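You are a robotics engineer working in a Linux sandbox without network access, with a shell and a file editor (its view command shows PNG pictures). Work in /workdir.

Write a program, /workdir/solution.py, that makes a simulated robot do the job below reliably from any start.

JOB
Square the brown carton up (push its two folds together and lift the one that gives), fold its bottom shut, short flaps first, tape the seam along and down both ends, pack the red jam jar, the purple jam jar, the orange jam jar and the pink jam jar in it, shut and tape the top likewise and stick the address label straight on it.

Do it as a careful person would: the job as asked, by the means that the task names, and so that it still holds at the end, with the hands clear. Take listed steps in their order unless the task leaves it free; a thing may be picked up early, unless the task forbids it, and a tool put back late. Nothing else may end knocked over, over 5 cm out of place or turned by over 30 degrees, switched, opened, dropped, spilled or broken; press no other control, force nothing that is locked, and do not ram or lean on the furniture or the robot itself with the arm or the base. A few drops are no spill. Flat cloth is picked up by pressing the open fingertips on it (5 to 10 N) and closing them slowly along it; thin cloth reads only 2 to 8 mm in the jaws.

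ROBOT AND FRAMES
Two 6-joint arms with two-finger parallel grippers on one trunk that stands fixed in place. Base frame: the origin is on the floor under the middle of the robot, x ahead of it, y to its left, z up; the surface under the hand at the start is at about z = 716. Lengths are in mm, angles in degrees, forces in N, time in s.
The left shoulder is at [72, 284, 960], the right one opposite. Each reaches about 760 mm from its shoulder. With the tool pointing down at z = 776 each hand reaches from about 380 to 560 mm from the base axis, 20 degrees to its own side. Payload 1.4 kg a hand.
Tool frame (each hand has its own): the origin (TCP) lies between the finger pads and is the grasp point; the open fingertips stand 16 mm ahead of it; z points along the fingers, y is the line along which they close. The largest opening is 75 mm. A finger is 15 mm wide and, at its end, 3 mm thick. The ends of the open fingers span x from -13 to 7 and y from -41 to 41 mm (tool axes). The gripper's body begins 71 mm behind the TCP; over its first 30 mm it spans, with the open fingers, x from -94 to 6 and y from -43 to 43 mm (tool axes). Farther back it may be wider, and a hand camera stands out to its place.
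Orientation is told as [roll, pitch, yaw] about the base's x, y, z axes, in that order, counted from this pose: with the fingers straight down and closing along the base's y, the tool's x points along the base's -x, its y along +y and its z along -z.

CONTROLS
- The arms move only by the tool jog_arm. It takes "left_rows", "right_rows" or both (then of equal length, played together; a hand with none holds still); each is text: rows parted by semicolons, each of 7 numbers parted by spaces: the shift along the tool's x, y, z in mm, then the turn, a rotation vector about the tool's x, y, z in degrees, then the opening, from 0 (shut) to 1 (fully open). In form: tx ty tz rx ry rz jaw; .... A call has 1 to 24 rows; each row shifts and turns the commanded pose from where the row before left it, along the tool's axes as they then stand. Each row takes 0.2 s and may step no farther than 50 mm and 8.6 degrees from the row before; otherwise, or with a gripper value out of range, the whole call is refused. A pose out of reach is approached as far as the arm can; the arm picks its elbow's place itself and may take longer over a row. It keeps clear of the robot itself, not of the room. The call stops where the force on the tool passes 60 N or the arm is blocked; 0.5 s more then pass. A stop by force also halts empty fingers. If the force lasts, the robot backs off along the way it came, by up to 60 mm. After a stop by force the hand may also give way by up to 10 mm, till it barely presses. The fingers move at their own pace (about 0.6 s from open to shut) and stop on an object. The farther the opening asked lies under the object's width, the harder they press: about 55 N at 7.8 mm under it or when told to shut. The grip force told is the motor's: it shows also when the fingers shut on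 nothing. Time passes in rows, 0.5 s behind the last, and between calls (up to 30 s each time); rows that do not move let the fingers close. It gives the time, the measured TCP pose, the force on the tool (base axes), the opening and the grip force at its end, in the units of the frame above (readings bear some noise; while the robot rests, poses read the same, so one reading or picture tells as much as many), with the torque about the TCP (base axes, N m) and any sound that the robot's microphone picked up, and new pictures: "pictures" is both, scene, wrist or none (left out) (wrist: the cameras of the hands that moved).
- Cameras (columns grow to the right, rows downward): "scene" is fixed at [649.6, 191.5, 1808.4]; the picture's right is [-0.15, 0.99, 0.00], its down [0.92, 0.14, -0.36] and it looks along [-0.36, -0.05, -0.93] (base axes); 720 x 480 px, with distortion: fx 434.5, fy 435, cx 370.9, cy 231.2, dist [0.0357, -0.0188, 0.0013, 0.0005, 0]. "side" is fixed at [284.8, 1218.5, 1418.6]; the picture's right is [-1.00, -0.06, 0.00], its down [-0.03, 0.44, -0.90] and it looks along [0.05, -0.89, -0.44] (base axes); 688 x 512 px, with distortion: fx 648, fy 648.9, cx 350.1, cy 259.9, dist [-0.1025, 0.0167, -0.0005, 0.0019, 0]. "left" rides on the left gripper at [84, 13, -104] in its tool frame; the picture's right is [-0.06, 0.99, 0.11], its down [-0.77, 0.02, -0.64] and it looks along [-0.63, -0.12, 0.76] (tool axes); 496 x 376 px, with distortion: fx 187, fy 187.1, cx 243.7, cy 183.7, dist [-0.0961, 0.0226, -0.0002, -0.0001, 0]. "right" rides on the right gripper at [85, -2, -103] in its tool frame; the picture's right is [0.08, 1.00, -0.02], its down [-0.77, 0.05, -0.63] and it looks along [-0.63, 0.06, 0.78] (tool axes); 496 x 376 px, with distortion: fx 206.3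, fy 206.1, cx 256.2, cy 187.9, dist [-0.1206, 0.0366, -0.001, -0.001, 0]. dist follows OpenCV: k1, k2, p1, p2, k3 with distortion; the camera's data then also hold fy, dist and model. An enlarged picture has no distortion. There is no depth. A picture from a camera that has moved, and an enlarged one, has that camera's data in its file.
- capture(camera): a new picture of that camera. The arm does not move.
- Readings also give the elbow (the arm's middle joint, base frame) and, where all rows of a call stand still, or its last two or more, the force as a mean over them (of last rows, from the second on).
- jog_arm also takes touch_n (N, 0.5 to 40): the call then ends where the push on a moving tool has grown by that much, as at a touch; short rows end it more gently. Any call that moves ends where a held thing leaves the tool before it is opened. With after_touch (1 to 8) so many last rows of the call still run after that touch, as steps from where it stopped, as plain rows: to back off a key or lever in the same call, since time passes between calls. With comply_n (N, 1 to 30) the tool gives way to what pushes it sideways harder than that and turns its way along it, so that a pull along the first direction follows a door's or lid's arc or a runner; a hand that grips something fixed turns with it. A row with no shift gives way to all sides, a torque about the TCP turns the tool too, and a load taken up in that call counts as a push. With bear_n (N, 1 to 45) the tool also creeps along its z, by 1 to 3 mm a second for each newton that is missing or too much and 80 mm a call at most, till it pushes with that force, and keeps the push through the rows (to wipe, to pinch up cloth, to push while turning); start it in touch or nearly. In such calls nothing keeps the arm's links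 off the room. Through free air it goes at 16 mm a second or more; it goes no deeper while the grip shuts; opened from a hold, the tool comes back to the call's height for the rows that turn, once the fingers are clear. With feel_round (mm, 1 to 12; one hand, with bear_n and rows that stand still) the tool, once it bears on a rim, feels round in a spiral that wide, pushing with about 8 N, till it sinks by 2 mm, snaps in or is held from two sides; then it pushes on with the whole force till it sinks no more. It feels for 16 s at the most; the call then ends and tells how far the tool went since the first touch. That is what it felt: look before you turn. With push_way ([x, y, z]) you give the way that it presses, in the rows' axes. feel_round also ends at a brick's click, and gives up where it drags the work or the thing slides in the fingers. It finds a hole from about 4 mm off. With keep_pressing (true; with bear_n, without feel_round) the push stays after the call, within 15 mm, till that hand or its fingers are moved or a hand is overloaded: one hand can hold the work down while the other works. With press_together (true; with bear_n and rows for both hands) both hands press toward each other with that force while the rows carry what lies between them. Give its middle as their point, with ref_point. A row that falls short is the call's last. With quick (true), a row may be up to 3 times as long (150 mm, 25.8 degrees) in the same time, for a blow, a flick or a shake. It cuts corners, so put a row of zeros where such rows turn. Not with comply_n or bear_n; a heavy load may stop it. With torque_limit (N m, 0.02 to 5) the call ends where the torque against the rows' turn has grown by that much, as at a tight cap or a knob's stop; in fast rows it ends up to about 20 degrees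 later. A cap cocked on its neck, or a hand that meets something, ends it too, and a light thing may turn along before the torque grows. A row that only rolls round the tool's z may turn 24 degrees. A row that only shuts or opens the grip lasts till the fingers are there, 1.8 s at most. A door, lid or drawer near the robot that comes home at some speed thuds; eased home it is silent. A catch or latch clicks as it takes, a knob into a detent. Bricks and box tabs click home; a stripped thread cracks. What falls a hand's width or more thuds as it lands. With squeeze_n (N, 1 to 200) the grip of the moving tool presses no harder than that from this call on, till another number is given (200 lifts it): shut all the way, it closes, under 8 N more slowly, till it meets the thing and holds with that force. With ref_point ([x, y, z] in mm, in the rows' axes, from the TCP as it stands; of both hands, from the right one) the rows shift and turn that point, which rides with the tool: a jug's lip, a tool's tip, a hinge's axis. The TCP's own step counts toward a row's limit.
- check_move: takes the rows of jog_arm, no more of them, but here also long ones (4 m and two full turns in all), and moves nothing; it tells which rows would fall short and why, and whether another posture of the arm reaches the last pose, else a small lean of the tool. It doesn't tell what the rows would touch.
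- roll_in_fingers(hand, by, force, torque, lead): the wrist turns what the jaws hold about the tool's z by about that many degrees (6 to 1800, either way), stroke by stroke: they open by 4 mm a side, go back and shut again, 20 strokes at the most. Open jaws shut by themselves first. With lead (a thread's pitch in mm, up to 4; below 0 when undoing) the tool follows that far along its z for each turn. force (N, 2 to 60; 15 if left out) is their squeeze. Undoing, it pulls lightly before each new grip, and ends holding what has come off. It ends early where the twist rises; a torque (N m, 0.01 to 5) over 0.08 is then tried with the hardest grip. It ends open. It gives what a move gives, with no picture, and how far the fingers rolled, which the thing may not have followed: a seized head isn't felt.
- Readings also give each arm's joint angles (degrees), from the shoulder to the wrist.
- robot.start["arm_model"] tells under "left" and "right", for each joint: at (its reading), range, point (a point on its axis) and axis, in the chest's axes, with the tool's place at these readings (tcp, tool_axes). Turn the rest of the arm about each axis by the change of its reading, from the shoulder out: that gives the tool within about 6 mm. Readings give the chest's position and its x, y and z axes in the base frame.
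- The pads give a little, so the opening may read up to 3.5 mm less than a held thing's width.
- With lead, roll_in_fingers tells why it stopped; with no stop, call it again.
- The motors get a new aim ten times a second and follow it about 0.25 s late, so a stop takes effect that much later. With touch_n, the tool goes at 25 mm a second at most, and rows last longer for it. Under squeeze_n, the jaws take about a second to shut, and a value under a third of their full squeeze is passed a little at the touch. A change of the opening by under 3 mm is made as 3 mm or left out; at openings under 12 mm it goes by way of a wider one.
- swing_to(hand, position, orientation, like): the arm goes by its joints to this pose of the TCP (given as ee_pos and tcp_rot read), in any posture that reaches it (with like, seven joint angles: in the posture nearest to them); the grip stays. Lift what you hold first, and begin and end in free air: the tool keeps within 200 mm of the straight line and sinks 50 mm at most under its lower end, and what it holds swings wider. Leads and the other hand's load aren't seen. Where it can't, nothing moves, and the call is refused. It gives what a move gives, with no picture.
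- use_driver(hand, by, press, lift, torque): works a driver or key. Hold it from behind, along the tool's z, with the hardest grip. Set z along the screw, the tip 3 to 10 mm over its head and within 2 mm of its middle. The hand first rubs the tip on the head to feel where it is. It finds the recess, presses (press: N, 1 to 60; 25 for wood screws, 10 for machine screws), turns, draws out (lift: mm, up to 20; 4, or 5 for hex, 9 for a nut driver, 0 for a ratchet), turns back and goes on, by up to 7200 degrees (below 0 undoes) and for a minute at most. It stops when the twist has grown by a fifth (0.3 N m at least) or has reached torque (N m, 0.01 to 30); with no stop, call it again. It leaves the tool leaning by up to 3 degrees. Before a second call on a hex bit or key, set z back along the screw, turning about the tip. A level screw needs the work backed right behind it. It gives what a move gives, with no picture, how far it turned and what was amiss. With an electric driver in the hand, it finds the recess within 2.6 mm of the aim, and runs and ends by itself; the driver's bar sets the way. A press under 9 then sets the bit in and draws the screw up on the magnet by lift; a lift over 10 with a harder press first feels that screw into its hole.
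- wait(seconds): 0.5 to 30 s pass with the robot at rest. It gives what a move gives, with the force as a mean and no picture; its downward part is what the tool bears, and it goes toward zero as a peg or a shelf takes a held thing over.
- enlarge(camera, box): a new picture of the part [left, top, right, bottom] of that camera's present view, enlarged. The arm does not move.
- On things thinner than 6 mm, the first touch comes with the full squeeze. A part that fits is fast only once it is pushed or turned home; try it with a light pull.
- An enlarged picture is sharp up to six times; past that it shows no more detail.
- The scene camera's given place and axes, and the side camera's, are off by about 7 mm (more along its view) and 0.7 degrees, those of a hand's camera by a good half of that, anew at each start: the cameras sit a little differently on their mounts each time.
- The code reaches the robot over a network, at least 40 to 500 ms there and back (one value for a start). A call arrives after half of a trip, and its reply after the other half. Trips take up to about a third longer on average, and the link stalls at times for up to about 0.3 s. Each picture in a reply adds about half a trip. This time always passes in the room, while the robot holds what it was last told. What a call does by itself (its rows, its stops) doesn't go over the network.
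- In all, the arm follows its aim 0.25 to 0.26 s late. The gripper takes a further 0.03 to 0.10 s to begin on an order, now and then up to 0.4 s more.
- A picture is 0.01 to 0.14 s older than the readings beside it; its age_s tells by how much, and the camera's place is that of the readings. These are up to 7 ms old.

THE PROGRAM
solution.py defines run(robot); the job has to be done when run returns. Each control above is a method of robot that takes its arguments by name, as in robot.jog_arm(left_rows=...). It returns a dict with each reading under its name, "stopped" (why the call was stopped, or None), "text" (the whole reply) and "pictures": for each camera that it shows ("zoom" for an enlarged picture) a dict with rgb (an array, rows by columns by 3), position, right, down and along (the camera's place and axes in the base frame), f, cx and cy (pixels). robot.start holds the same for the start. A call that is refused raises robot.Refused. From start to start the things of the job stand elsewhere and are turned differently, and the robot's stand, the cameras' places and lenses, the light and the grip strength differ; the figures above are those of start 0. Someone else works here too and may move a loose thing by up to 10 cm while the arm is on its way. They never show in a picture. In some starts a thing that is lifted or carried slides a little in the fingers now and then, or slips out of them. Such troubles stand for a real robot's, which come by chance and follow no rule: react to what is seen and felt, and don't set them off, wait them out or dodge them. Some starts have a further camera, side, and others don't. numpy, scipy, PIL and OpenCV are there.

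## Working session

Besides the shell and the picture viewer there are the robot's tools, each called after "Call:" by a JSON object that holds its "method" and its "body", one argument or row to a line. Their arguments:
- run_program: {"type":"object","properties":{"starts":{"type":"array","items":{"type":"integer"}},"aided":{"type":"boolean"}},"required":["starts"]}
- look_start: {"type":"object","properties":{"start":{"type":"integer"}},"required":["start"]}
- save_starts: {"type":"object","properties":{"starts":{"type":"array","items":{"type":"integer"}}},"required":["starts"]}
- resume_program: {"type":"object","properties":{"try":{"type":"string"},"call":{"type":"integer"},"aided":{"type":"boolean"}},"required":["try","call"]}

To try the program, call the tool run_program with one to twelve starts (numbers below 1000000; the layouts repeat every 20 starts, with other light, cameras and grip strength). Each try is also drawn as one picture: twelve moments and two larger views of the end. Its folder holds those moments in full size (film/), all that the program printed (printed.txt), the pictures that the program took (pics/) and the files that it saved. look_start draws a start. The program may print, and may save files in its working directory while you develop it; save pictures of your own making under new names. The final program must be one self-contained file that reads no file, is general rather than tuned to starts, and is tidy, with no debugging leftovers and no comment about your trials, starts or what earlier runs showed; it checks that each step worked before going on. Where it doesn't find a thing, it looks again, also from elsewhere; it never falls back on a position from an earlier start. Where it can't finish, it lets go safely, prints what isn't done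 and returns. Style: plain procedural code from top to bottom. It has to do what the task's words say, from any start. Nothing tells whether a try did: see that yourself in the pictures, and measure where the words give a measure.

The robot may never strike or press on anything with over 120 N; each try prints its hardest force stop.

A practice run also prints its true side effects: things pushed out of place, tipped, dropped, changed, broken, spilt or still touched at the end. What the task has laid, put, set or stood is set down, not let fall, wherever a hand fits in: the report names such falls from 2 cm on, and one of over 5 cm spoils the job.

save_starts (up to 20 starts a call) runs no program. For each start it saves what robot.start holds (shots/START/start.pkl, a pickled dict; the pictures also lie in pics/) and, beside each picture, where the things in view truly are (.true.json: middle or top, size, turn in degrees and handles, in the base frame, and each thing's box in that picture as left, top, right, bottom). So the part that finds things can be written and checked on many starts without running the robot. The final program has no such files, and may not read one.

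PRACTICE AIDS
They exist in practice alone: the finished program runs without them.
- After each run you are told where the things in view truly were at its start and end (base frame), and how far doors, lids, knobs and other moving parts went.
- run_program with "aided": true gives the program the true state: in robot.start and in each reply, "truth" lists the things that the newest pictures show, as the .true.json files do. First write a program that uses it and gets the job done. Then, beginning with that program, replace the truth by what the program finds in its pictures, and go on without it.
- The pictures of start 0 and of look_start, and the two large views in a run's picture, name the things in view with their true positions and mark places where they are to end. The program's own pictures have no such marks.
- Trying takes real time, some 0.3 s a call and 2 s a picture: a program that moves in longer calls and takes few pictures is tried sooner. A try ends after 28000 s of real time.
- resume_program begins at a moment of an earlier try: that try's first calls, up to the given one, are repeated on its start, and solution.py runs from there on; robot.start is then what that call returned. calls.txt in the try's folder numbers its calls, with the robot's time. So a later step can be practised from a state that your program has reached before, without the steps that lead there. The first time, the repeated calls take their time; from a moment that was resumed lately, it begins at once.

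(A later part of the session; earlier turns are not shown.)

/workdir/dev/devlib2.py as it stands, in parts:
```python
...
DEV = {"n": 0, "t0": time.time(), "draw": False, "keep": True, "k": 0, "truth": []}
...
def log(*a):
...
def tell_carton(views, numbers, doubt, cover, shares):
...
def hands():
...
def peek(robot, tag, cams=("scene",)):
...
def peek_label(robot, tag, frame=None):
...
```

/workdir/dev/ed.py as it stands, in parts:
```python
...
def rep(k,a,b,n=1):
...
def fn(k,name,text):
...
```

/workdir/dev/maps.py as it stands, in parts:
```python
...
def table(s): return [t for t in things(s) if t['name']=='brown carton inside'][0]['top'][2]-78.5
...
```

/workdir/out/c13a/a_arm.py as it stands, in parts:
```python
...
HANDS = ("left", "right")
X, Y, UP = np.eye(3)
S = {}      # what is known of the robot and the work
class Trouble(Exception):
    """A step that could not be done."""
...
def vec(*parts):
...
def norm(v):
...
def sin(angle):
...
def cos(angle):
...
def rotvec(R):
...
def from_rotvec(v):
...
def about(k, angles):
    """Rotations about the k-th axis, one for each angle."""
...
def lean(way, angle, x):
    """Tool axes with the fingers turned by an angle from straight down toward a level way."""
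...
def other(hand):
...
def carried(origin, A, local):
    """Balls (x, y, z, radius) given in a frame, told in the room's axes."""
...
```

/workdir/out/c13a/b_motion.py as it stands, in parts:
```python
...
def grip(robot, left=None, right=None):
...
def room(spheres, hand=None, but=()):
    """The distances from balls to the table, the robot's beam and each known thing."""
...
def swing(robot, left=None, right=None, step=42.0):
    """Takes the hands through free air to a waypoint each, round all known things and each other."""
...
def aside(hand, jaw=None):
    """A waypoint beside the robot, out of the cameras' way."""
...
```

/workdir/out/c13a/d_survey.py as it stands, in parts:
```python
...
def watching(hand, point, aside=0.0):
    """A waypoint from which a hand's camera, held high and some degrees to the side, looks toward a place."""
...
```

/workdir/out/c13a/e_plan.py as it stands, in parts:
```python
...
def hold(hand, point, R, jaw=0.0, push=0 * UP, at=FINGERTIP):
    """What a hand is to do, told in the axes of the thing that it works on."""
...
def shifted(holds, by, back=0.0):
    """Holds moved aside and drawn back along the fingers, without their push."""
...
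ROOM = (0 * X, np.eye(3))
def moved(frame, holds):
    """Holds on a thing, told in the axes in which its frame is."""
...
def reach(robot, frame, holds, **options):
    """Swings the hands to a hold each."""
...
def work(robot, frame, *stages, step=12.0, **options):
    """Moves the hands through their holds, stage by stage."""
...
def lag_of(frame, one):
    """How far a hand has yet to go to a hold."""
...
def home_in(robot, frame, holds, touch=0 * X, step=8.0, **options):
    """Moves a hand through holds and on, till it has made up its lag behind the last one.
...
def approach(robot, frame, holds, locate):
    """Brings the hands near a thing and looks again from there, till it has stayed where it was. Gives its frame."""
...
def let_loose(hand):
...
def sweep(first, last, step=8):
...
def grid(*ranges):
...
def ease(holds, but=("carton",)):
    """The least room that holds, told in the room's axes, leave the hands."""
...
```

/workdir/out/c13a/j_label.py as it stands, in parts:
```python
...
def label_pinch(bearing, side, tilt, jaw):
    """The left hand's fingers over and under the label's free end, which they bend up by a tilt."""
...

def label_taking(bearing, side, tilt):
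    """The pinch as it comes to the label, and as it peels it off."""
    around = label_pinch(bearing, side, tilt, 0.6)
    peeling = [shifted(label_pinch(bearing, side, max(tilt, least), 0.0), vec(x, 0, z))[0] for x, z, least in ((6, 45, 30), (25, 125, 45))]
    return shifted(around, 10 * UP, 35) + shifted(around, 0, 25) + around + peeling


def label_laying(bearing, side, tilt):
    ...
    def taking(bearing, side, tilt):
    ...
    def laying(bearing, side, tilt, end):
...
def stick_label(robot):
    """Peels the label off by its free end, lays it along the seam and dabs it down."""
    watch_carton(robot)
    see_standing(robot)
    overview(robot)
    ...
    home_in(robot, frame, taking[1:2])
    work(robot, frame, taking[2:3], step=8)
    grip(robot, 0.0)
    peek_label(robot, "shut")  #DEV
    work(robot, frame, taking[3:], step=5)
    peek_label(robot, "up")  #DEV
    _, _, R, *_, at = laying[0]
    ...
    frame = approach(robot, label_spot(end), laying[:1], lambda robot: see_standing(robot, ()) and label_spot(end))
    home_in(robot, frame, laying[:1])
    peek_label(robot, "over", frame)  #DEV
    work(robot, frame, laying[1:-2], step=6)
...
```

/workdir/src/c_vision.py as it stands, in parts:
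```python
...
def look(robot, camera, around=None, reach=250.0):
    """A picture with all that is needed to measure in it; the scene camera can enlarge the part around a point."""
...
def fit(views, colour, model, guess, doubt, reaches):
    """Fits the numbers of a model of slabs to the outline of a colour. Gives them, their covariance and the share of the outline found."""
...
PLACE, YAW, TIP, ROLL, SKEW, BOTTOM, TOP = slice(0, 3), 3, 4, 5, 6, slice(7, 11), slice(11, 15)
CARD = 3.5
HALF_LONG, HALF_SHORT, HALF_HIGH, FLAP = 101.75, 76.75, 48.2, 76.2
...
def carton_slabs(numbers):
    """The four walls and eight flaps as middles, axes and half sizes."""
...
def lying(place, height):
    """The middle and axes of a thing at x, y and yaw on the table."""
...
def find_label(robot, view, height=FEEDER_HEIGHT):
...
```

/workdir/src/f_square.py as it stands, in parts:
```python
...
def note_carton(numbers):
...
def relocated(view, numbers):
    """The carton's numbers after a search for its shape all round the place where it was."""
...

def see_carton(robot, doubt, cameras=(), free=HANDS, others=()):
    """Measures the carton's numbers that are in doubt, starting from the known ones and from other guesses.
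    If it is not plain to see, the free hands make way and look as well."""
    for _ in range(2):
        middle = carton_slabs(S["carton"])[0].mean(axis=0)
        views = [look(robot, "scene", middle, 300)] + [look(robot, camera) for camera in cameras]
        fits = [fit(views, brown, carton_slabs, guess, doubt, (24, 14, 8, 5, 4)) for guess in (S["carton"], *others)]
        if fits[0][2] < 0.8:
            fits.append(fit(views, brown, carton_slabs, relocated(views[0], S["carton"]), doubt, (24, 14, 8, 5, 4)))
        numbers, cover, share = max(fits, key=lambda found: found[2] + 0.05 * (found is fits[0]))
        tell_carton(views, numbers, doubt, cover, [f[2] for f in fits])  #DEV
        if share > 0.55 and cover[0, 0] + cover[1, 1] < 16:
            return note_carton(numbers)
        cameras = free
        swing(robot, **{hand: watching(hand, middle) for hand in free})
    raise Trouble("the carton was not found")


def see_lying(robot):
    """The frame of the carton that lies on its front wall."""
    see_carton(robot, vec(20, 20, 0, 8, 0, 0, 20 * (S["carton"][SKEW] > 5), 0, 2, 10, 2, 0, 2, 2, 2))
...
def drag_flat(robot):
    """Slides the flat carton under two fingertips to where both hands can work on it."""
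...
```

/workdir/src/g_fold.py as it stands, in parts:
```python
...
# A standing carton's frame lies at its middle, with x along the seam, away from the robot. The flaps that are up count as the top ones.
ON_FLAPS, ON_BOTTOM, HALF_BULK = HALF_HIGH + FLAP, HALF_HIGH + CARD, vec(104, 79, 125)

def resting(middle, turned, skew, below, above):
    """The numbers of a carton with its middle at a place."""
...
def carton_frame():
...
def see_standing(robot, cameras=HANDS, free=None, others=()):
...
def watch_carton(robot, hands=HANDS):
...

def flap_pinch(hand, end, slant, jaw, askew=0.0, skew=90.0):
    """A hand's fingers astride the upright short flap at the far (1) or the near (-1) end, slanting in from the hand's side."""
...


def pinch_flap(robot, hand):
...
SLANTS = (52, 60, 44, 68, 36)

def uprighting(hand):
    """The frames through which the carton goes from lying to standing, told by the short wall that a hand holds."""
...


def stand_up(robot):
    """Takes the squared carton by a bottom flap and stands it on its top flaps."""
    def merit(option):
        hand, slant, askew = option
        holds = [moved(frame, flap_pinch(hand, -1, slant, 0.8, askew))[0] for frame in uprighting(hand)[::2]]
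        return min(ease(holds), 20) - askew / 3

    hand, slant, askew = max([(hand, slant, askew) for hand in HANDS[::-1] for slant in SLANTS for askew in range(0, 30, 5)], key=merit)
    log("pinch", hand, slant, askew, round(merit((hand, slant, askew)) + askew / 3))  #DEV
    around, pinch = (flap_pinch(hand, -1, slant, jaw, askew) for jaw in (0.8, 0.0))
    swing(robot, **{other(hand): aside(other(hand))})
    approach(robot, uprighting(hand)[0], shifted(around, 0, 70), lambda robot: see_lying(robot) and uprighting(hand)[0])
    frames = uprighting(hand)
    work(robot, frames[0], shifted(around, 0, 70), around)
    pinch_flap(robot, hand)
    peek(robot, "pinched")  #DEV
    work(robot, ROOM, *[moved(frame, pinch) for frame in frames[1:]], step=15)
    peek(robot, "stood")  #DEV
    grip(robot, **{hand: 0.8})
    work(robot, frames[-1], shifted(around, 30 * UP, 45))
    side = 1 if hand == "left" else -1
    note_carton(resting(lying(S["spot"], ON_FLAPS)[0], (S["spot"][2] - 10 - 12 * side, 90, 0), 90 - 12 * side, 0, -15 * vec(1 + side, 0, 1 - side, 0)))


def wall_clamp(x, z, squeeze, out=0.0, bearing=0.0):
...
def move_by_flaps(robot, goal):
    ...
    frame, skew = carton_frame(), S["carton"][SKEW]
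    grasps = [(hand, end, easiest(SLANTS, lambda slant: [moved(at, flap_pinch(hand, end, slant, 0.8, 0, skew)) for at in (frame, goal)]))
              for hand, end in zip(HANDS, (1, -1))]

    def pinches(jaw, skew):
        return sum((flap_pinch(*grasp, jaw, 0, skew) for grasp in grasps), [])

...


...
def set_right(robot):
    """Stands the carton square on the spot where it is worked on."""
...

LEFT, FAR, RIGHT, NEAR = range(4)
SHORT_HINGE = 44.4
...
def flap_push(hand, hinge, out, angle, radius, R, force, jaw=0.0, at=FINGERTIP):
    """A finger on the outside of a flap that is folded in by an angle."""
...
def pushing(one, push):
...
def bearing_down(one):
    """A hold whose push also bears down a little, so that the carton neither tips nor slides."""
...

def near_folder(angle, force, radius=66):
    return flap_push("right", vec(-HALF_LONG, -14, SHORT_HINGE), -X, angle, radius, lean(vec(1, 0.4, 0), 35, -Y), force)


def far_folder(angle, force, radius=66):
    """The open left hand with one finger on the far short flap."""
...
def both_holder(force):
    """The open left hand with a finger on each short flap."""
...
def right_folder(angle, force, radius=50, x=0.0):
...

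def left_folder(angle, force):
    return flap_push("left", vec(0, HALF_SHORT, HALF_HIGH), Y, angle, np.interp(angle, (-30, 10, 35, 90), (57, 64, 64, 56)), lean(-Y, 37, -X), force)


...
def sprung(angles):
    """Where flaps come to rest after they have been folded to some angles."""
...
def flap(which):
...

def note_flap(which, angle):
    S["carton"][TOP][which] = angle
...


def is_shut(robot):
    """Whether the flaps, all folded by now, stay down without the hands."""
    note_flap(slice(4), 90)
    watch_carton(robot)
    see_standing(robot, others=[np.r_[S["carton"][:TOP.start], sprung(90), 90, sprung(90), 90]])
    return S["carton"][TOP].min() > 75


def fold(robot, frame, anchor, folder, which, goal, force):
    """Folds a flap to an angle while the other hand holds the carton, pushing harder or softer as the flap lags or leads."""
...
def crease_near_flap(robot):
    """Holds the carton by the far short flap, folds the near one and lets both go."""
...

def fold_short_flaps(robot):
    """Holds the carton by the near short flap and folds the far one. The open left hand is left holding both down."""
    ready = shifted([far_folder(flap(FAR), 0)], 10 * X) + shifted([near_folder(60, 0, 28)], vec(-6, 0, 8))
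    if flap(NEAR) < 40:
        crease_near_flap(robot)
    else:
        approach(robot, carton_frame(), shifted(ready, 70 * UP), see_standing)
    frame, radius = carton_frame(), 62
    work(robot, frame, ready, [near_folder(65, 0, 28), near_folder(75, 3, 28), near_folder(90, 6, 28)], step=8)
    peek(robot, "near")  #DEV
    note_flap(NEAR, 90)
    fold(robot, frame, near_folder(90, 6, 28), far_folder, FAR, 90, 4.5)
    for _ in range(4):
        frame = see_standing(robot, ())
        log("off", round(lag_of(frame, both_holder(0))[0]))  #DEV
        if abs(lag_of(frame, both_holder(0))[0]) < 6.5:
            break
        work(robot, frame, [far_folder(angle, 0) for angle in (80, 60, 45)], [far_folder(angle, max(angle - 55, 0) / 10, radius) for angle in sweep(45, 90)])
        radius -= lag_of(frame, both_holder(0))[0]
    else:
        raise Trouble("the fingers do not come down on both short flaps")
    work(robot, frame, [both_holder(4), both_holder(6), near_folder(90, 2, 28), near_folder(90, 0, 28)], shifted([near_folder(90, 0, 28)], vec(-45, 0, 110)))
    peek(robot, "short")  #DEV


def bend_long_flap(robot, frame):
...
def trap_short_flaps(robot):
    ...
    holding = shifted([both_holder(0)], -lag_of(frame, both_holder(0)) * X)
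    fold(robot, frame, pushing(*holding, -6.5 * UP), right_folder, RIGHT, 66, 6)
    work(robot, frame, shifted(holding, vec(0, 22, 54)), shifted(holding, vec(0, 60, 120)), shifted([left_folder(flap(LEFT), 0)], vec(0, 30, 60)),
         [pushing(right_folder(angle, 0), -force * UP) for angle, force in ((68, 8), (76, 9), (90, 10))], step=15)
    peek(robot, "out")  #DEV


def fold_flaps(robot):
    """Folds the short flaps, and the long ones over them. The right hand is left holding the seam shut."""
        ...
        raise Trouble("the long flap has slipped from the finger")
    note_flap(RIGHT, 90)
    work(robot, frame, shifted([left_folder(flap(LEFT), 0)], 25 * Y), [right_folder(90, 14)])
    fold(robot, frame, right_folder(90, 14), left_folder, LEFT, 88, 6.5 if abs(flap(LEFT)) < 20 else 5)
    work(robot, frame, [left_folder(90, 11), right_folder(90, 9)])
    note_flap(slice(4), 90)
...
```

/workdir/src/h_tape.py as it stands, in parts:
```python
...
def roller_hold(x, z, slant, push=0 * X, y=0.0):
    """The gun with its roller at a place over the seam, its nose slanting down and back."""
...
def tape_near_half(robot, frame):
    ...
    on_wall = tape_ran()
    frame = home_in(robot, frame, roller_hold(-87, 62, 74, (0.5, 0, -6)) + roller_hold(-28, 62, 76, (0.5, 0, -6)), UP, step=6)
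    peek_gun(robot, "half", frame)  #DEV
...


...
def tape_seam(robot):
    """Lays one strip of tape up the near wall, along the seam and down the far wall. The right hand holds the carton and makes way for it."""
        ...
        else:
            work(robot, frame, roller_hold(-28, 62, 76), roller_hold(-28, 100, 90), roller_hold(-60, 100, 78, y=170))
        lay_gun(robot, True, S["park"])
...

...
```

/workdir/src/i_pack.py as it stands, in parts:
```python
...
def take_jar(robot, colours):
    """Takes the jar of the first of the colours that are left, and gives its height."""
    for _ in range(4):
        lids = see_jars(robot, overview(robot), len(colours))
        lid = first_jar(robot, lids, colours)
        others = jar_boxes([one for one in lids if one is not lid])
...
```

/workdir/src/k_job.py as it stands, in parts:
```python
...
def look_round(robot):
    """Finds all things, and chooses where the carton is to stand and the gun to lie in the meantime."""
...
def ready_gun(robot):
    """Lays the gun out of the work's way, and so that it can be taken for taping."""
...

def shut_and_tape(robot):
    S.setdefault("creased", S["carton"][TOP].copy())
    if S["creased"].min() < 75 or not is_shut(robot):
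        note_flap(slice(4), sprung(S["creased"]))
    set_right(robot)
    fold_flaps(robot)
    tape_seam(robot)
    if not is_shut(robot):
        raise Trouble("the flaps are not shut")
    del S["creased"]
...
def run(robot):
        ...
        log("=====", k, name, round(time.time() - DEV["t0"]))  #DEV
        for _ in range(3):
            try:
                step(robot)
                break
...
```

```bash
cd /workdir && cat dev/ed.py && cat dev/whole.txt dev/dr && cat > /tmp/e1.py <<'P'
exec(open('/workdir/dev/ed.py').read())
# C: standing up
fn('g','flap_pinch','''def flap_pinch(hand, end, slant, jaw, skew=90.0):
    """A hand's fingers astride the upright short flap at the far (1) or the near (-1) end, slanting in from the hand's side."""
    side, A = (1 if hand == "left" else -1), about(2, 90 - skew)
    point = end * HALF_LONG * X + side * 15 * A[:, 1] + PINCH_HIGH * UP
    return [hold(hand, point, A @ lean(-side * Y, slant, side * Y), jaw, at=0 * X)]
''')
rep('g','ON_FLAPS, ON_BOTTOM, HALF_BULK = HALF_HIGH + FLAP, HALF_HIGH + CARD, vec(104, 79, 125)','ON_FLAPS, ON_BOTTOM, HALF_BULK, PINCH_HIGH = HALF_HIGH + FLAP, HALF_HIGH + CARD, vec(104, 79, 125), 102')
fn('g','uprighting','''def uprighting(hand, askew):
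    """The frames through which the carton goes from lying to standing, told by the short wall that a hand holds.
    A pinch that comes askew by some degrees first turns the carton on the table."""
    wall, W, _ = (part[3 if hand == "left" else 1] for part in carton_slabs(S["carton"]))
    B = np.column_stack([W[:, 2], -W[:, 0], -W[:, 1]]) @ about(1, askew)
    wall, (goal, E) = wall - PINCH_HIGH * (W[:, 1] + B[:, 2]), lying(S["spot"] - (0, 0, 10), ON_FLAPS)
    frames = [(wall + HALF_LONG * B[:, 0], B)]
    for part in np.linspace(0, 1, 13):
        A = from_rotvec(rotvec(E @ B.T) * part) @ B
        middle = wall + (goal - HALF_LONG * E[:, 0] - wall) * part + HALF_LONG * A[:, 0]
        middle[2] = S["table"] + np.interp(part, (0, 0.5, 1), (8, 25, 16)) + np.abs(A[2]) @ HALF_BULK
        frames.append((middle, A))
    return frames + [(middle - 14 * UP, A)]
''')
fn('g','stand_up','''def stand_up(robot):
    """Takes the squared carton by a bottom flap and stands it on its top flaps."""
    def merit(option):
        hand, slant, askew = option
        frames, bulk = uprighting(hand, askew)[::2], grid(*np.linspace(-HALF_BULK, HALF_BULK, 5).T, [0])
        gap = min(room(carried(*frame, bulk), None, ("carton",))[1:].min() for frame in frames)
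        return min(ease([moved(frame, flap_pinch(hand, -1, slant, 0.8))[0] for frame in frames]), gap + 10, 20) - askew / 3

    hand, slant, askew = max([(hand, slant, askew) for hand in HANDS[::-1] for slant in SLANTS for askew in range(0, 30, 5)], key=merit)
    log("pinch", hand, slant, askew, round(merit((hand, slant, askew)) + askew / 3))  #DEV
    around, pinch = (flap_pinch(hand, -1, slant, jaw) for jaw in (0.8, 0.0))
    swing(robot, **{other(hand): aside(other(hand))})
    approach(robot, uprighting(hand, askew)[0], shifted(around, 0, 70), lambda robot: see_lying(robot) and uprighting(hand, askew)[0])
    frames = uprighting(hand, askew)
    work(robot, frames[0], shifted(around, 0, 70), around)
    pinch_flap(robot, hand)
    peek(robot, "pinched")  #DEV
    work(robot, ROOM, *[moved(frame, pinch) for frame in frames[1:]], step=15)
    peek(robot, "stood")  #DEV
    grip(robot, **{hand: 0.8})
    work(robot, frames[-1], shifted(around, 30 * UP, 45))
    side = 1 if hand == "left" else -1
    note_carton(resting(lying(S["spot"], ON_FLAPS)[0], (S["spot"][2] - 6 - 6 * side, 90, 0), 94 - 6 * side, 0, -17 * vec(1 + side, 0, 1 - side, 0)))
''')
rep('g','flap_pinch(hand, end, slant, 0.8, 0, skew)','flap_pinch(hand, end, slant, 0.8, skew)')
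rep('g','flap_pinch(*grasp, jaw, 0, skew)','flap_pinch(*grasp, jaw, skew)')
fn('f','see_carton','''def see_carton(robot, doubt, cameras=(), free=HANDS, others=()):
    """Measures the carton's numbers that are in doubt, starting from the known ones and from other guesses.
    If it is not plain to see, the free hands make way and look as well."""
    def fitted(guess):
        return fit(views, brown, carton_slabs, guess, doubt, (24, 14, 8, 5, 4))

    for enough, angle in ((0.55, 0), (0.42, 12), (0.42, 0)):
        middle = carton_slabs(S["carton"])[0].mean(axis=0)
        views = [look(robot, "scene", middle, 300)] + [look(robot, camera) for camera in cameras]
        fits = [fitted(guess) for guess in (S["carton"], *others)]
        if max(share for *_, share in fits) < 0.8:
            fits += [fitted(fitted(relocated(views[0], guess))[0]) for guess in (S["carton"], *others[:1])]
        numbers, cover, share = max(fits, key=lambda found: found[2] + 0.05 * (found is fits[0]))
        tell_carton(views, numbers, doubt, cover, [f[2] for f in fits])  #DEV
        if share > enough and cover[0, 0] + cover[1, 1] < 16:
            return note_carton(numbers)
        cameras = free
        swing(robot, **{hand: watching(hand, middle, angle if hand == "left" else -angle) for hand in free})
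    raise Trouble("the carton was not found")
''')
# G: near holder
fn('g','near_folder','''def near_folder(angle, force, radius=66, jaw=0.0):
    return flap_push("right", vec(-HALF_LONG, -14, SHORT_HINGE), -X, angle, radius, lean(vec(1, 0.4, 0), 35, -Y), force, jaw, vec(0, -39 * jaw, 16))


def near_holder(angle, force):
    """The right hand with one finger on the near short flap and the other before the near wall, which keeps the carton from sliding."""
    return near_folder(angle, force, 28, 0.55)
''')
fn('g','fold_short_flaps','''def fold_short_flaps(robot):
    """Holds the carton by the near short flap and folds the far one. The open left hand is left holding both down."""
    ready = shifted([far_folder(flap(FAR), 0)], 10 * X) + shifted([near_holder(60, 0)], vec(-6, 0, 8))
    if flap(NEAR) < 40:
        crease_near_flap(robot)
    else:
        approach(robot, carton_frame(), shifted(ready, 70 * UP), see_standing)
    frame, radius = carton_frame(), 62
    work(robot, frame, ready, [near_holder(65, 0), near_holder(75, 3), near_holder(90, 6)], step=8)
    peek(robot, "near")  #DEV
    note_flap(NEAR, 90)
    fold(robot, frame, near_holder(90, 6), far_folder, FAR, 90, 4.5)
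    for tries_left in (3, 2, 1, 0):
        frame = see_standing(robot, ())
        off = abs(lag_of(frame, both_holder(0))[0])
        log("off", round(lag_of(frame, both_holder(0))[0]))  #DEV
        if off < 6.5:
            break
        if off > 25 or not tries_left:
            raise Trouble("the fingers do not come down on both short flaps")
        work(robot, frame, [far_folder(angle, 0) for angle in (80, 60, 45)], [far_folder(angle, max(angle - 55, 0) / 10, radius) for angle in sweep(45, 90)])
        radius -= lag_of(frame, both_holder(0))[0]
    work(robot, frame, [both_holder(4), both_holder(6), near_holder(90, 2), near_holder(90, 0)], shifted([near_holder(90, 0)], vec(-30, 0, 110)))
    peek(robot, "short")  #DEV
''')
rep('h','near_folder(90, 6, 28)','near_holder(90, 6)')
# A
rep('g','''right_folder, RIGHT, 66, 6)
''','''right_folder, RIGHT, 66, 8.5)
    work(robot, frame, [pushing(*holding, -6.5 * UP), pushing(right_folder(66, 0), -12 * UP)])
''')
rep('g','[pushing(right_folder(angle, 0), -force * UP) for angle, force in ((68, 8), (76, 9), (90, 10))]','[pushing(right_folder(angle, 0), -12 * UP) for angle in (68, 76, 90)]')
# B
fn('g','left_folder','''def left_folder(angle, force):
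    return bearing_down(flap_push("left", vec(0, HALF_SHORT, HALF_HIGH), Y, angle, np.interp(angle, (-30, 10, 90), (53, 59, 56)), lean(-Y, 37, -X), force))
''')
rep('g','''    note_flap(RIGHT, 90)
    work(robot, frame, shifted([left_folder(flap(LEFT), 0)], 25 * Y), [right_folder(90, 14)])
    fold(robot, frame, right_folder(90, 14), left_folder, LEFT, 88, 6.5 if abs(flap(LEFT)) < 20 else 5)
''','''    note_flap(slice(FAR, None), 90)
    frame = see_standing(robot, ("left",))
    reach(robot, frame, shifted([left_folder(flap(LEFT), 0)], vec(0, 40, 60)))
    work(robot, frame, shifted([left_folder(flap(LEFT), 0)], 25 * Y), [right_folder(90, 14)])
    fold(robot, frame, right_folder(90, 14), left_folder, LEFT, 88, 6.5 if abs(flap(LEFT)) < 20 else 4)
''')
rep('g','shifted([left_folder(flap(LEFT), 0)], vec(0, 30, 60)),','shifted([left_folder(flap(LEFT), 0)], vec(0, 40, 60)),')
# flaps on a retry
fn('g','note_flap','''def with_flap(which, angle):
    numbers = S["carton"].copy()
    numbers[TOP][which] = angle
    return numbers


def note_flap(which, angle):
    note_carton(with_flap(which, angle))


def see_flaps(robot):
    """Finds where each flap has come to rest after the hands have let go."""
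    watch_carton(robot)
    see_standing(robot, others=[with_flap(ALL, sprung(flap(ALL)))])
    for which in (LEFT, RIGHT, FAR, NEAR):
        see_standing(robot, others=[with_flap(which, angle) for angle in (0, 25, 50, -25)])
''')
fn('g','is_shut','''def is_shut(robot):
    """Whether the flaps, all folded by now, stay down without the hands."""
    watch_carton(robot)
    see_standing(robot, others=[with_flap([LEFT, RIGHT], sprung(90))])
    return flap(ALL).min() > 75
''')
rep('g','LEFT, FAR, RIGHT, NEAR = range(4)','ALL = LEFT, FAR, RIGHT, NEAR = [0, 1, 2, 3]')
rep('g','note_flap(slice(FAR, None), 90)','note_flap([FAR, RIGHT, NEAR], 90)')
rep('g','note_flap(slice(4), 90)','note_flap(ALL, 90)')
fn('k','shut_and_tape','''def shut_and_tape(robot):
    if flap(ALL).max() > 15:
        see_flaps(robot)
    set_right(robot)
    fold_flaps(robot)
    tape_seam(robot)
    if not is_shut(robot):
        raise Trouble("the flaps are not shut")
''')
rep('k','''        for _ in range(3):
            try:
                step(robot)''','''        for _ in range(4):
            try:
                step(robot)''')
# E
rep('h','roller_hold(-28, 62, 76, (0.5, 0, -6))','roller_hold(-42, 62, 76, (0.5, 0, -6))')
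rep('h','roller_hold(-28, 62, 76), roller_hold(-28, 100, 90)','roller_hold(-42, 62, 76), roller_hold(-42, 100, 90)')
# H
fn('j','label_taking','''def label_taking(bearing, side, tilt):
    """The pinch as it comes to the label, as its lower finger lifts the label's end, and as it peels the label off."""
    below = 23 * vec(cos(tilt) - 1, 0, -sin(tilt)) + 37 * vec(sin(tilt), 0, cos(tilt)) - 10 * UP
    lifting = [shifted(label_pinch(bearing, side, tilt, 0.3 + 0.7 * part), part * below)[0] for part in np.linspace(1, 0, 11)]
    peeling = [shifted(label_pinch(bearing, side, max(tilt, least), 0.0), vec(x, 0, z))[0] for x, z, least in ((6, 45, 30), (25, 125, 45))]
    return shifted(lifting[:1], vec(-8, 0, 15), 30) + shifted(lifting[:1], -8 * X, 25) + lifting + peeling
''')
rep('j','work(robot, frame, taking[2:3], step=8)\n','work(robot, frame, taking[2:3], step=8)\n    peek_label(robot, "under")  #DEV\n    work(robot, frame, taking[3:-2], step=8)\n    peek_label(robot, "lifted")  #DEV\n')
rep('j','work(robot, frame, taking[3:], step=5)','work(robot, frame, taking[-2:], step=5)')
P
python3 /tmp/e1.py && ./mk && sed -n '/^def find_label/,/^def feeder/p' src/c_vision.py && cat src/i_pack.py
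```

```text
import glob
def F(k): return glob.glob('/workdir/src/%s_*.py'%k)[0] if len(k)==1 else '/workdir/'+k
def rep(k,a,b,n=1):
    s=open(F(k)).read(); assert s.count(a)>=1 and (n==0 or s.count(a)==n),(k,a,s.count(a)); open(F(k),'w').write(s.replace(a,b))
def fn(k,name,text):
    "replace (or delete) a top-level function"
    import re
    s=open(F(k)).read(); m=re.search(r'^def %s\(.*?(?=^\S|\Z)'%name,s,re.S|re.M); assert m,name
    tail=s[m.end():]; body=text.strip('\n')
    open(F(k),'w').write((s[:m.start()]+(body+'\n\n\n' if body else '')+tail).rstrip('\n')+'\n')
overview=lambda r: swing(r,aside("left"),aside("right"))
check_label=lambda r:None
is_shut=lambda r: watch_carton(r) or True
tape_ran=lambda: S["heard"].append("snap") or True
tell_fold=peek; lag_of=lambda f,o: 0*X
def fold(robot,frame,anchor,folder,k,goal,force): work(robot,frame,*[[anchor,folder(a,2)] for a in sweep(flap(k),goal)]); note_flap(k,goal)
get_to_know_arms=take_stock=lambda r:None
def square(robot):
    drag_flat(robot); open_folds(robot); set_creases(robot); S["carton"][SKEW]=90; note_carton(S["carton"])
def gg(place,t):
    o=[]
    for up in (0,40,75):
        h,pt,R,j,_,at=moved(lying(place,GUN_HEIGHT+up),gun_grasp(t,1.0))[0]; o+=[min(box_gap(balls(h,joints(h,pt,R),1),*b) for b in S["things"]["carton"])]
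    return "g%.0f"%min(o)
for st in (look_round,ready_gun,square,stand_up,shut_and_tape,turn_over,shut_and_tape,return_gun,stick_label):
    LOG.append('|'+st.__name__[:3])
    if st is ready_gun: LOG.append(gg(S["gun"],False))
    if st is return_gun: LOG.append(gg(S["gun's home"],False))
    st(robot)
    if st is stand_up: note_carton(resting(lying(S["spot"], ON_FLAPS)[0], (S["spot"][2], 90, 0), 90, 0, S["carton"][TOP]))
    if st is turn_over: S["things"].pop("jars")
LOG[:]=[re.sub(r'\d+ / \d+ |!! |\[0\]|\[\d+\](?=pi)','',l) for l in LOG if not re.search(r"HANDS.* -(8|9|10|11|12)$|lean . ([89]|1[0-7])$|lag|label g|off|feeler|flat \(",l)]
#!/bin/bash
cd /workdir
(python3 dev/dry2.py "$(cat $1)" "range(0,10)" > /tmp/o1 2>&1 &  python3 dev/dry2.py "$(cat $1)" "range(10,20)" > /tmp/o2 2>&1; wait); cat /tmp/o1 /tmp/o2 | cut -c1-${2:-400}
def find_label(robot, view, height=FEEDER_HEIGHT):
    score, place = best_match(from_above(view, white, height), lambda x, y: 1.7 * oblong(x, y, 114, 76) - 0.7 * oblong(x, y, 146, 112),
                              np.arange(-85, 95, 5), 96)
    if score > 0.45:
        near = look(robot, "scene", lying(place, height)[0], 120) if view["camera"] == "scene" else view
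        place, _, share = fit([near], white, lambda x: slab(*lying(x, height), (57, 38, 0.1)), place, vec(10, 10, 5), (8, 4, 3))
        log("label", fm(place, 1), "%.2f %.2f" % (score, share))  #DEV
        return place if share > 0.5 else None


def feeder_boxes(place):


# ---------------------------------------------------------------- packing the jars

JAMS = {"red": (1.05, 0.2, -0.8), "purple": (0.4, -0.1, -0.9), "orange": (0.7, 0.85, -0.4), "pink": (0.85, -0.1, -0.3)}
SLOTS = {"red": (46, 36), "purple": (46, -36), "orange": (-46, 36), "pink": (-46, -36)}
ON_LID = vec(-2, 0, -3)


def jam_samples(view, lids, lid):
    """The colours that a picture shows of a jar's side, between its lid and its paper band."""
    toward = atan(*(view["eye"] - lid[:3])[1::-1]) + np.linspace(-45, 45, 9)
    points = lid[:3] + lid[3] * np.array([(1.08 * cos(angle), 1.08 * sin(angle), -down) for angle in toward for down in (0.75, 0.9, 1.05)])
    nearer = jar_boxes([one for one in lids if norm(one[:3] - view["eye"]) < norm(lid[:3] - view["eye"])])
    seen = in_sight(view, points) & ~pierced(view, points, joined(disc(lid[:3] - 10 * UP, lid[3] + 3), *[slab(*box) for box in nearer]))
    return sample(view["hues"], project(view, points[None]))[0][seen]


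def first_jar(robot, lids, colours):
    """The lid of the jar with the first of the colours."""
    views = []
    for count in (3, 6) if len(lids) > 1 else ():
        for q in survey_postures(robot, "right", np.array(lids)[:, :3] - 20 * UP, (0.5, 0.7), 260, count):
            swing(robot, right=(*forward("right", q), 0.0))
            views.append(look(robot, "right"))
        samples = [np.vstack([jam_samples(view, lids, lid) for view in views]) for lid in lids]
        if min(map(len, samples)) >= 12:
            seen, known = np.array([np.median(some, axis=0) for some in samples]), np.array([JAMS[colour] for colour in colours])
            log("jams", *[fm(lid[:2]) + fm(x * 100) + str(len(k)) for lid, x, k in zip(lids, seen, samples)], fm(sorted((seen[list(order)] * known).sum() for order in itertools.permutations(range(len(lids))))[-2:], 2))  #DEV
            return lids[max(itertools.permutations(range(len(lids))), key=lambda order: (seen[list(order)] * known).sum())[0]]
    if len(lids) > 1:
        raise Trouble("the jams' colours cannot be seen")
    return lids[0]


def jar_grasp(lid):
    """The tool's axes for taking a jar by its lid, as upright as the reach and the neighbours allow."""
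    def merit(option):
        R = about(2, option[0]) @ about(1, option[1]) @ about(0, option[2]) @ DOWN_POSE
        least = ease([hold("right", lid[:3] + UP * rise, R, 1.0, at=ON_LID) for rise in (0, 28)], ())
        return min(least, 16) + min(least, 24) / 4 - norm(option[1:]) / 2 - abs(wrap(option[0])) / 100, R

    best = max(grid(np.arange(-180, 180, 12), (0, 5, -5, 10, -10, 16, -16), (0, 6, -6)), key=lambda option: merit(option)[0])
    log("grasp", fm(best), "%.0f" % merit(best)[0])  #DEV
    return merit(best)[1]


def take_jar(robot, colours):
    """Takes the jar of the first of the colours that are left, and gives its height."""
    for _ in range(4):
        lids = see_jars(robot, overview(robot), len(colours))
        lid = first_jar(robot, lids, colours)
        others = jar_boxes([one for one in lids if one is not lid])
        S["things"]["jars"] = others
        R = jar_grasp(lid)
        S["things"]["jars"] = jar_boxes(lids)
        swing(robot, watching("left", carton_frame()[0], 40), tip("right", lid[:3] + 55 * UP, R, 1.0))
        again = find_lids(look(robot, "right"), lid, 45, lid[2] - S["table"], lid[3] + np.arange(-0.5, 2.1, 0.5))
        if again and norm(again[0][:2] - lid[:2]) < 25:
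            break
    else:
        raise Trouble("the jar does not stay in its place")
    # The hand's camera judges best across its view.
    lid[:2] += (R @ ((again[0] - lid)[:3] @ R * (0.5, 1, 0)))[:2]
    height, around = JAR_SHAPE * lid[3], [hold("right", lid[:3], R, 1.0, at=ON_LID)]
    home_in(robot, ROOM, shifted(around, 28 * UP))
    work(robot, ROOM, around, step=8)
    grip(robot, right=0.0)
    peek_jars(robot, "gripped")  #DEV
    if abs(opening("right") - 2 * lid[3]) > 7:
        raise Trouble("the jar was missed")
    S["things"]["jars"] = others
    take_up(ROOM, [hold("right", lid[:3], R, at=ON_LID)], np.array([(*ON_LID - down * R[2], lid[3] + 4) for down in (22, height - 22)]), 1.4, -30 * R[2])
    work(robot, ROOM, [hold("right", lid[:3] + UP * rise, R, at=ON_LID) for rise in (28, 98)])
    return ON_LID - height * R[2]


def pack_jar(robot, colour):
    foot = take_jar(robot, list(JAMS)[list(JAMS).index(colour):])
    x, y = SLOTS[colour]

    def lowered(height, jaw=0.0):
        return [hold("right", vec(x, y, height + 2 * CARD - ON_BOTTOM), axes(-UP, y * Y), jaw, at=foot)]

    def locate(robot):
        return see_standing(robot, ("left",), free=())

    frame = approach(robot, locate(robot), lowered(192), locate)
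    home_in(robot, frame, lowered(188))
    home_in(robot, frame, sum(map(lowered, np.linspace(165, 45, 5)), []), step=12)
    work(robot, frame, lowered(20), lowered(-2), step=8)
    peek_jars(robot, "in", frame)  #DEV
    if opening("right") < 35:
        raise Trouble("the jar was lost")
    let_loose("right")
    work(robot, frame, lowered(0))
    jaw = (opening("right") + 14) / 75
    grip(robot, right=jaw)
    work(robot, frame, *[lowered(height, jaw) for height in np.linspace(25, 160, 6)], step=15)
    peek_jars(robot, "out", frame)  #DEV
    lid = frame[0] + frame[1] @ vec(x, y, 0), 30, norm(foot - ON_LID) + 2 * CARD
    search(robot, "packed jar", lambda _, view: find_lids(view, *lid, clearness=0.38) or None, "right", look(robot, "right"))
```

```bash
cd /workdir && cat > /tmp/e2.py <<'P'
exec(open('/workdir/dev/ed.py').read())
rep('j','''    home_in(robot, frame, laying[:1])
''','''    missed = find_label(robot, look(robot, "scene"))
    if missed is not None and norm((missed - S["label"])[:2]) < 40:
        let_loose("left")
        raise Trouble("the label was missed")
    home_in(robot, frame, laying[:1])
''')
rep('dev/whole.txt','check_label=lambda r:None','check_label=lambda r:None\nfind_label=lambda *a:None')
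P
python3 /tmp/e2.py && ./mk && time dev/dr dev/whole.txt 330
```

```text
0 25s |loo spot (410,20,36) 25 park (488,356,88) 30 |rea g34 [7]BEAM left 1 |squ [16]flat goal (470,-90,-75) 23 |sta pinch left 60 0 20 |shu |tur [113]~lean l 18 |shu |ret g82 |sti
1 24s |loo spot (430,-40,28) 30 park (392,372,-84) 30 |rea g93 |squ [10]flat goal (490,-20,-80) 30 |sta pinch left 52 5 20 |shu [69]HANDS -13 |tur |shu |ret g26 |sti
2 28s |loo spot (440,-10,32) 28 park (376,548,-44) 30 |rea g31 |squ [10]flat goal (520,150,-85) 30 |sta pinch right 52 20 20 |shu |tur |shu |ret g135 |sti
3 30s |loo spot (410,-30,36) 30 park (552,356,72) 30 |rea g19 |squ [11]flat goal (440,-80,-70) 14 |sta pinch left 68 0 19 |shu |tur |shu |ret g86 |sti
4 20s |loo spot (410,-40,32) 30 park (296,340,-92) 30 |rea g38 |squ [10]flat goal (490,20,-80) 30 |sta pinch left 44 5 20 |shu |tur |shu |ret g114 |sti
5 32s |loo spot (420,10,32) 30 park (296,596,-44) 30 |rea g28 |squ [10]flat goal (510,210,-85) 18 [30]~lean r 18 |sta pinch right 52 15 20 |shu |tur |shu |ret g162 |sti
6 21s |loo spot (430,-40,28) 30 park (328,516,-36) 30 |rea g91 |squ [10]flat goal (490,140,-75) 30 |sta pinch left 52 15 20 |shu [67]HANDS -13 |tur |shu |ret g173 |sti
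7 18s |loo spot (430,-40,28) 30 park (328,324,-92) 30 |rea g69 |squ [10]flat goal (500,-10,-85) 30 |sta pinch left 44 10 20 |shu [68]HANDS -13 |tur |shu |ret g49 |sti
8 28s |loo spot (420,-40,32) 30 park (280,388,-60) 30 |rea g91 |squ [10]flat goal (500,80,-90) 30 |sta pinch right 52 15 20 |shu |tur |shu |ret g151 |sti
9 28s |loo spot (430,-40,28) 30 park (296,388,80) 30 |rea g26 |squ [10]flat goal (520,140,-90) 30 |sta pinch right 52 15 20 |shu [70]HANDS -13 |tur |shu |ret g121 |sti
10 31s |loo spot (400,80,40) 28 park (232,548,-60) 14 |rea g43 |squ [10]flat goal (460,210,-70) 9 [31]~lean r 18 |sta pinch left 52 15 19 |shu [68]HANDS -13 |tur [108]~lean l 19 |shu |ret g116 |sti
11 38s |loo spot (390,-60,40) 21 park (232,468,-52) 30 |rea g53 |squ [11]flat goal (450,-60,-70) 20 |sta pinch left 60 0 20 |shu [87]HANDS -16 [87]ARMS 9 [88]HANDS -16 |tur [109]~lean l 19 |shu |ret g79 |sti
12 19s |loo spot (430,-40,28) 30 park (568,468,-44) 25 |rea g90 |squ [10]flat goal (480,-50,-75) 30 |sta pinch left 52 0 20 |shu [69]HANDS -13 |tur |shu [141]HANDS -13 |ret g13 |sti
13 24s |loo spot (400,20,40) 30 park (504,580,-36) 29 |rea g29 |squ [11]flat goal (430,120,-70) -1 |sta pinch left 60 0 8 [39]~lean l 32 [40]~lean l 32 [41]~lean l 32 |shu |tur [111]~lean l 20 |shu |ret g90 |sti
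14 21s |loo spot (450,-20,32) 30 park (376,436,-68) 30 |rea g36 |squ [10]flat goal (480,40,-70) 30 |sta pinch left 52 0 20 |shu |tur |shu [140]HANDS -13 |ret g34 |sti
15 20s |loo spot (450,-10,32) 27 park (360,484,-36) 30 |rea g80 |squ [10]flat goal (500,100,-75) 30 |sta pinch left 44 10 20 |shu [85]ARMS 8 [86]ARMS 8 |tur |shu |ret g108 |sti
16 20s |loo spot (440,-30,32) 30 park (392,436,-52) 30 |rea g49 |squ [10]flat goal (490,30,-85) 30 |sta pinch left 44 15 18 |shu |tur |shu [141]HANDS -13 |ret g49 |sti
17 19s |loo spot (420,-40,28) 30 park (584,372,-68) 30 |rea g60 |squ [10]flat goal (470,0,-70) 30 |sta pinch left 60 0 20 |shu [69]HANDS -13 |tur |shu [140]HANDS -13 |ret g49 |sti
18 27s |loo spot (420,-40,32) 30 park (280,324,80) 30 |rea g9 |squ [10]flat goal (510,140,-90) 30 |sta pinch right 52 15 20 |shu |tur |shu |ret g129 |sti
19 34s |loo spot (450,30,32) 30 park (296,596,-52) 25 |rea g67 |squ [10]flat goal (510,210,-85) 19 [30]~lean r 19 |sta pinch right 52 15 20 |shu [70]HANDS -13 |tur |shu [142]HANDS -13 |ret g154 |sti
real	4m14.229s
user	8m14.096s
sys	0m5.781s
```

```bash
cd /workdir && cat > /tmp/e2.py <<'P'
exec(open('/workdir/dev/ed.py').read())
rep('g','for frame in frames]), gap + 10, 20) - askew / 3','for frame in frames]), 20) + min(gap, 10) / 2 - askew / 3')
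P
python3 /tmp/e2.py && ./mk && cat > /tmp/su.txt <<'P'
overview=lambda r: swing(r,aside("left"),aside("right"))
tell_fold=peek; lag_of=lambda f,o: 0*X
get_to_know_arms=take_stock=lambda r:None
look_round(robot); ready_gun(robot); drag_flat(robot); S["carton"][SKEW]=90; note_carton(S["carton"]); stand_up(robot)
P
python3 dev/dry2.py "$(cat /tmp/su.txt)" "[13,10,3]"; nproc
```

```text
13 11s [0]spot (400,20,40) 30 [0]park (504,580,-36) 29 [11]flat goal (430,120,-70) -1 [15]pinch left 68 0 17 TROUBLE no free way for the arm [('stand_up', 74), ('approach', 76), ('reach', 39)]
10 9s [0]spot (400,80,40) 28 [0]park (232,548,-60) 14 [0]~lean l 16 [10]flat goal (460,210,-70) 9 [13]pinch left 52 15 24 TROUBLE no free way for the arm [('stand_up', 74), ('approach', 76), ('reach', 39)]
3 10s [0]spot (410,-30,36) 30 [0]park (552,356,72) 30 [0]~lean l 10 [11]flat goal (440,-80,-70) 14 [15]pinch left 68 0 25 TROUBLE no free way for the arm [('stand_up', 74), ('approach', 76), ('reach', 39)]
2
```

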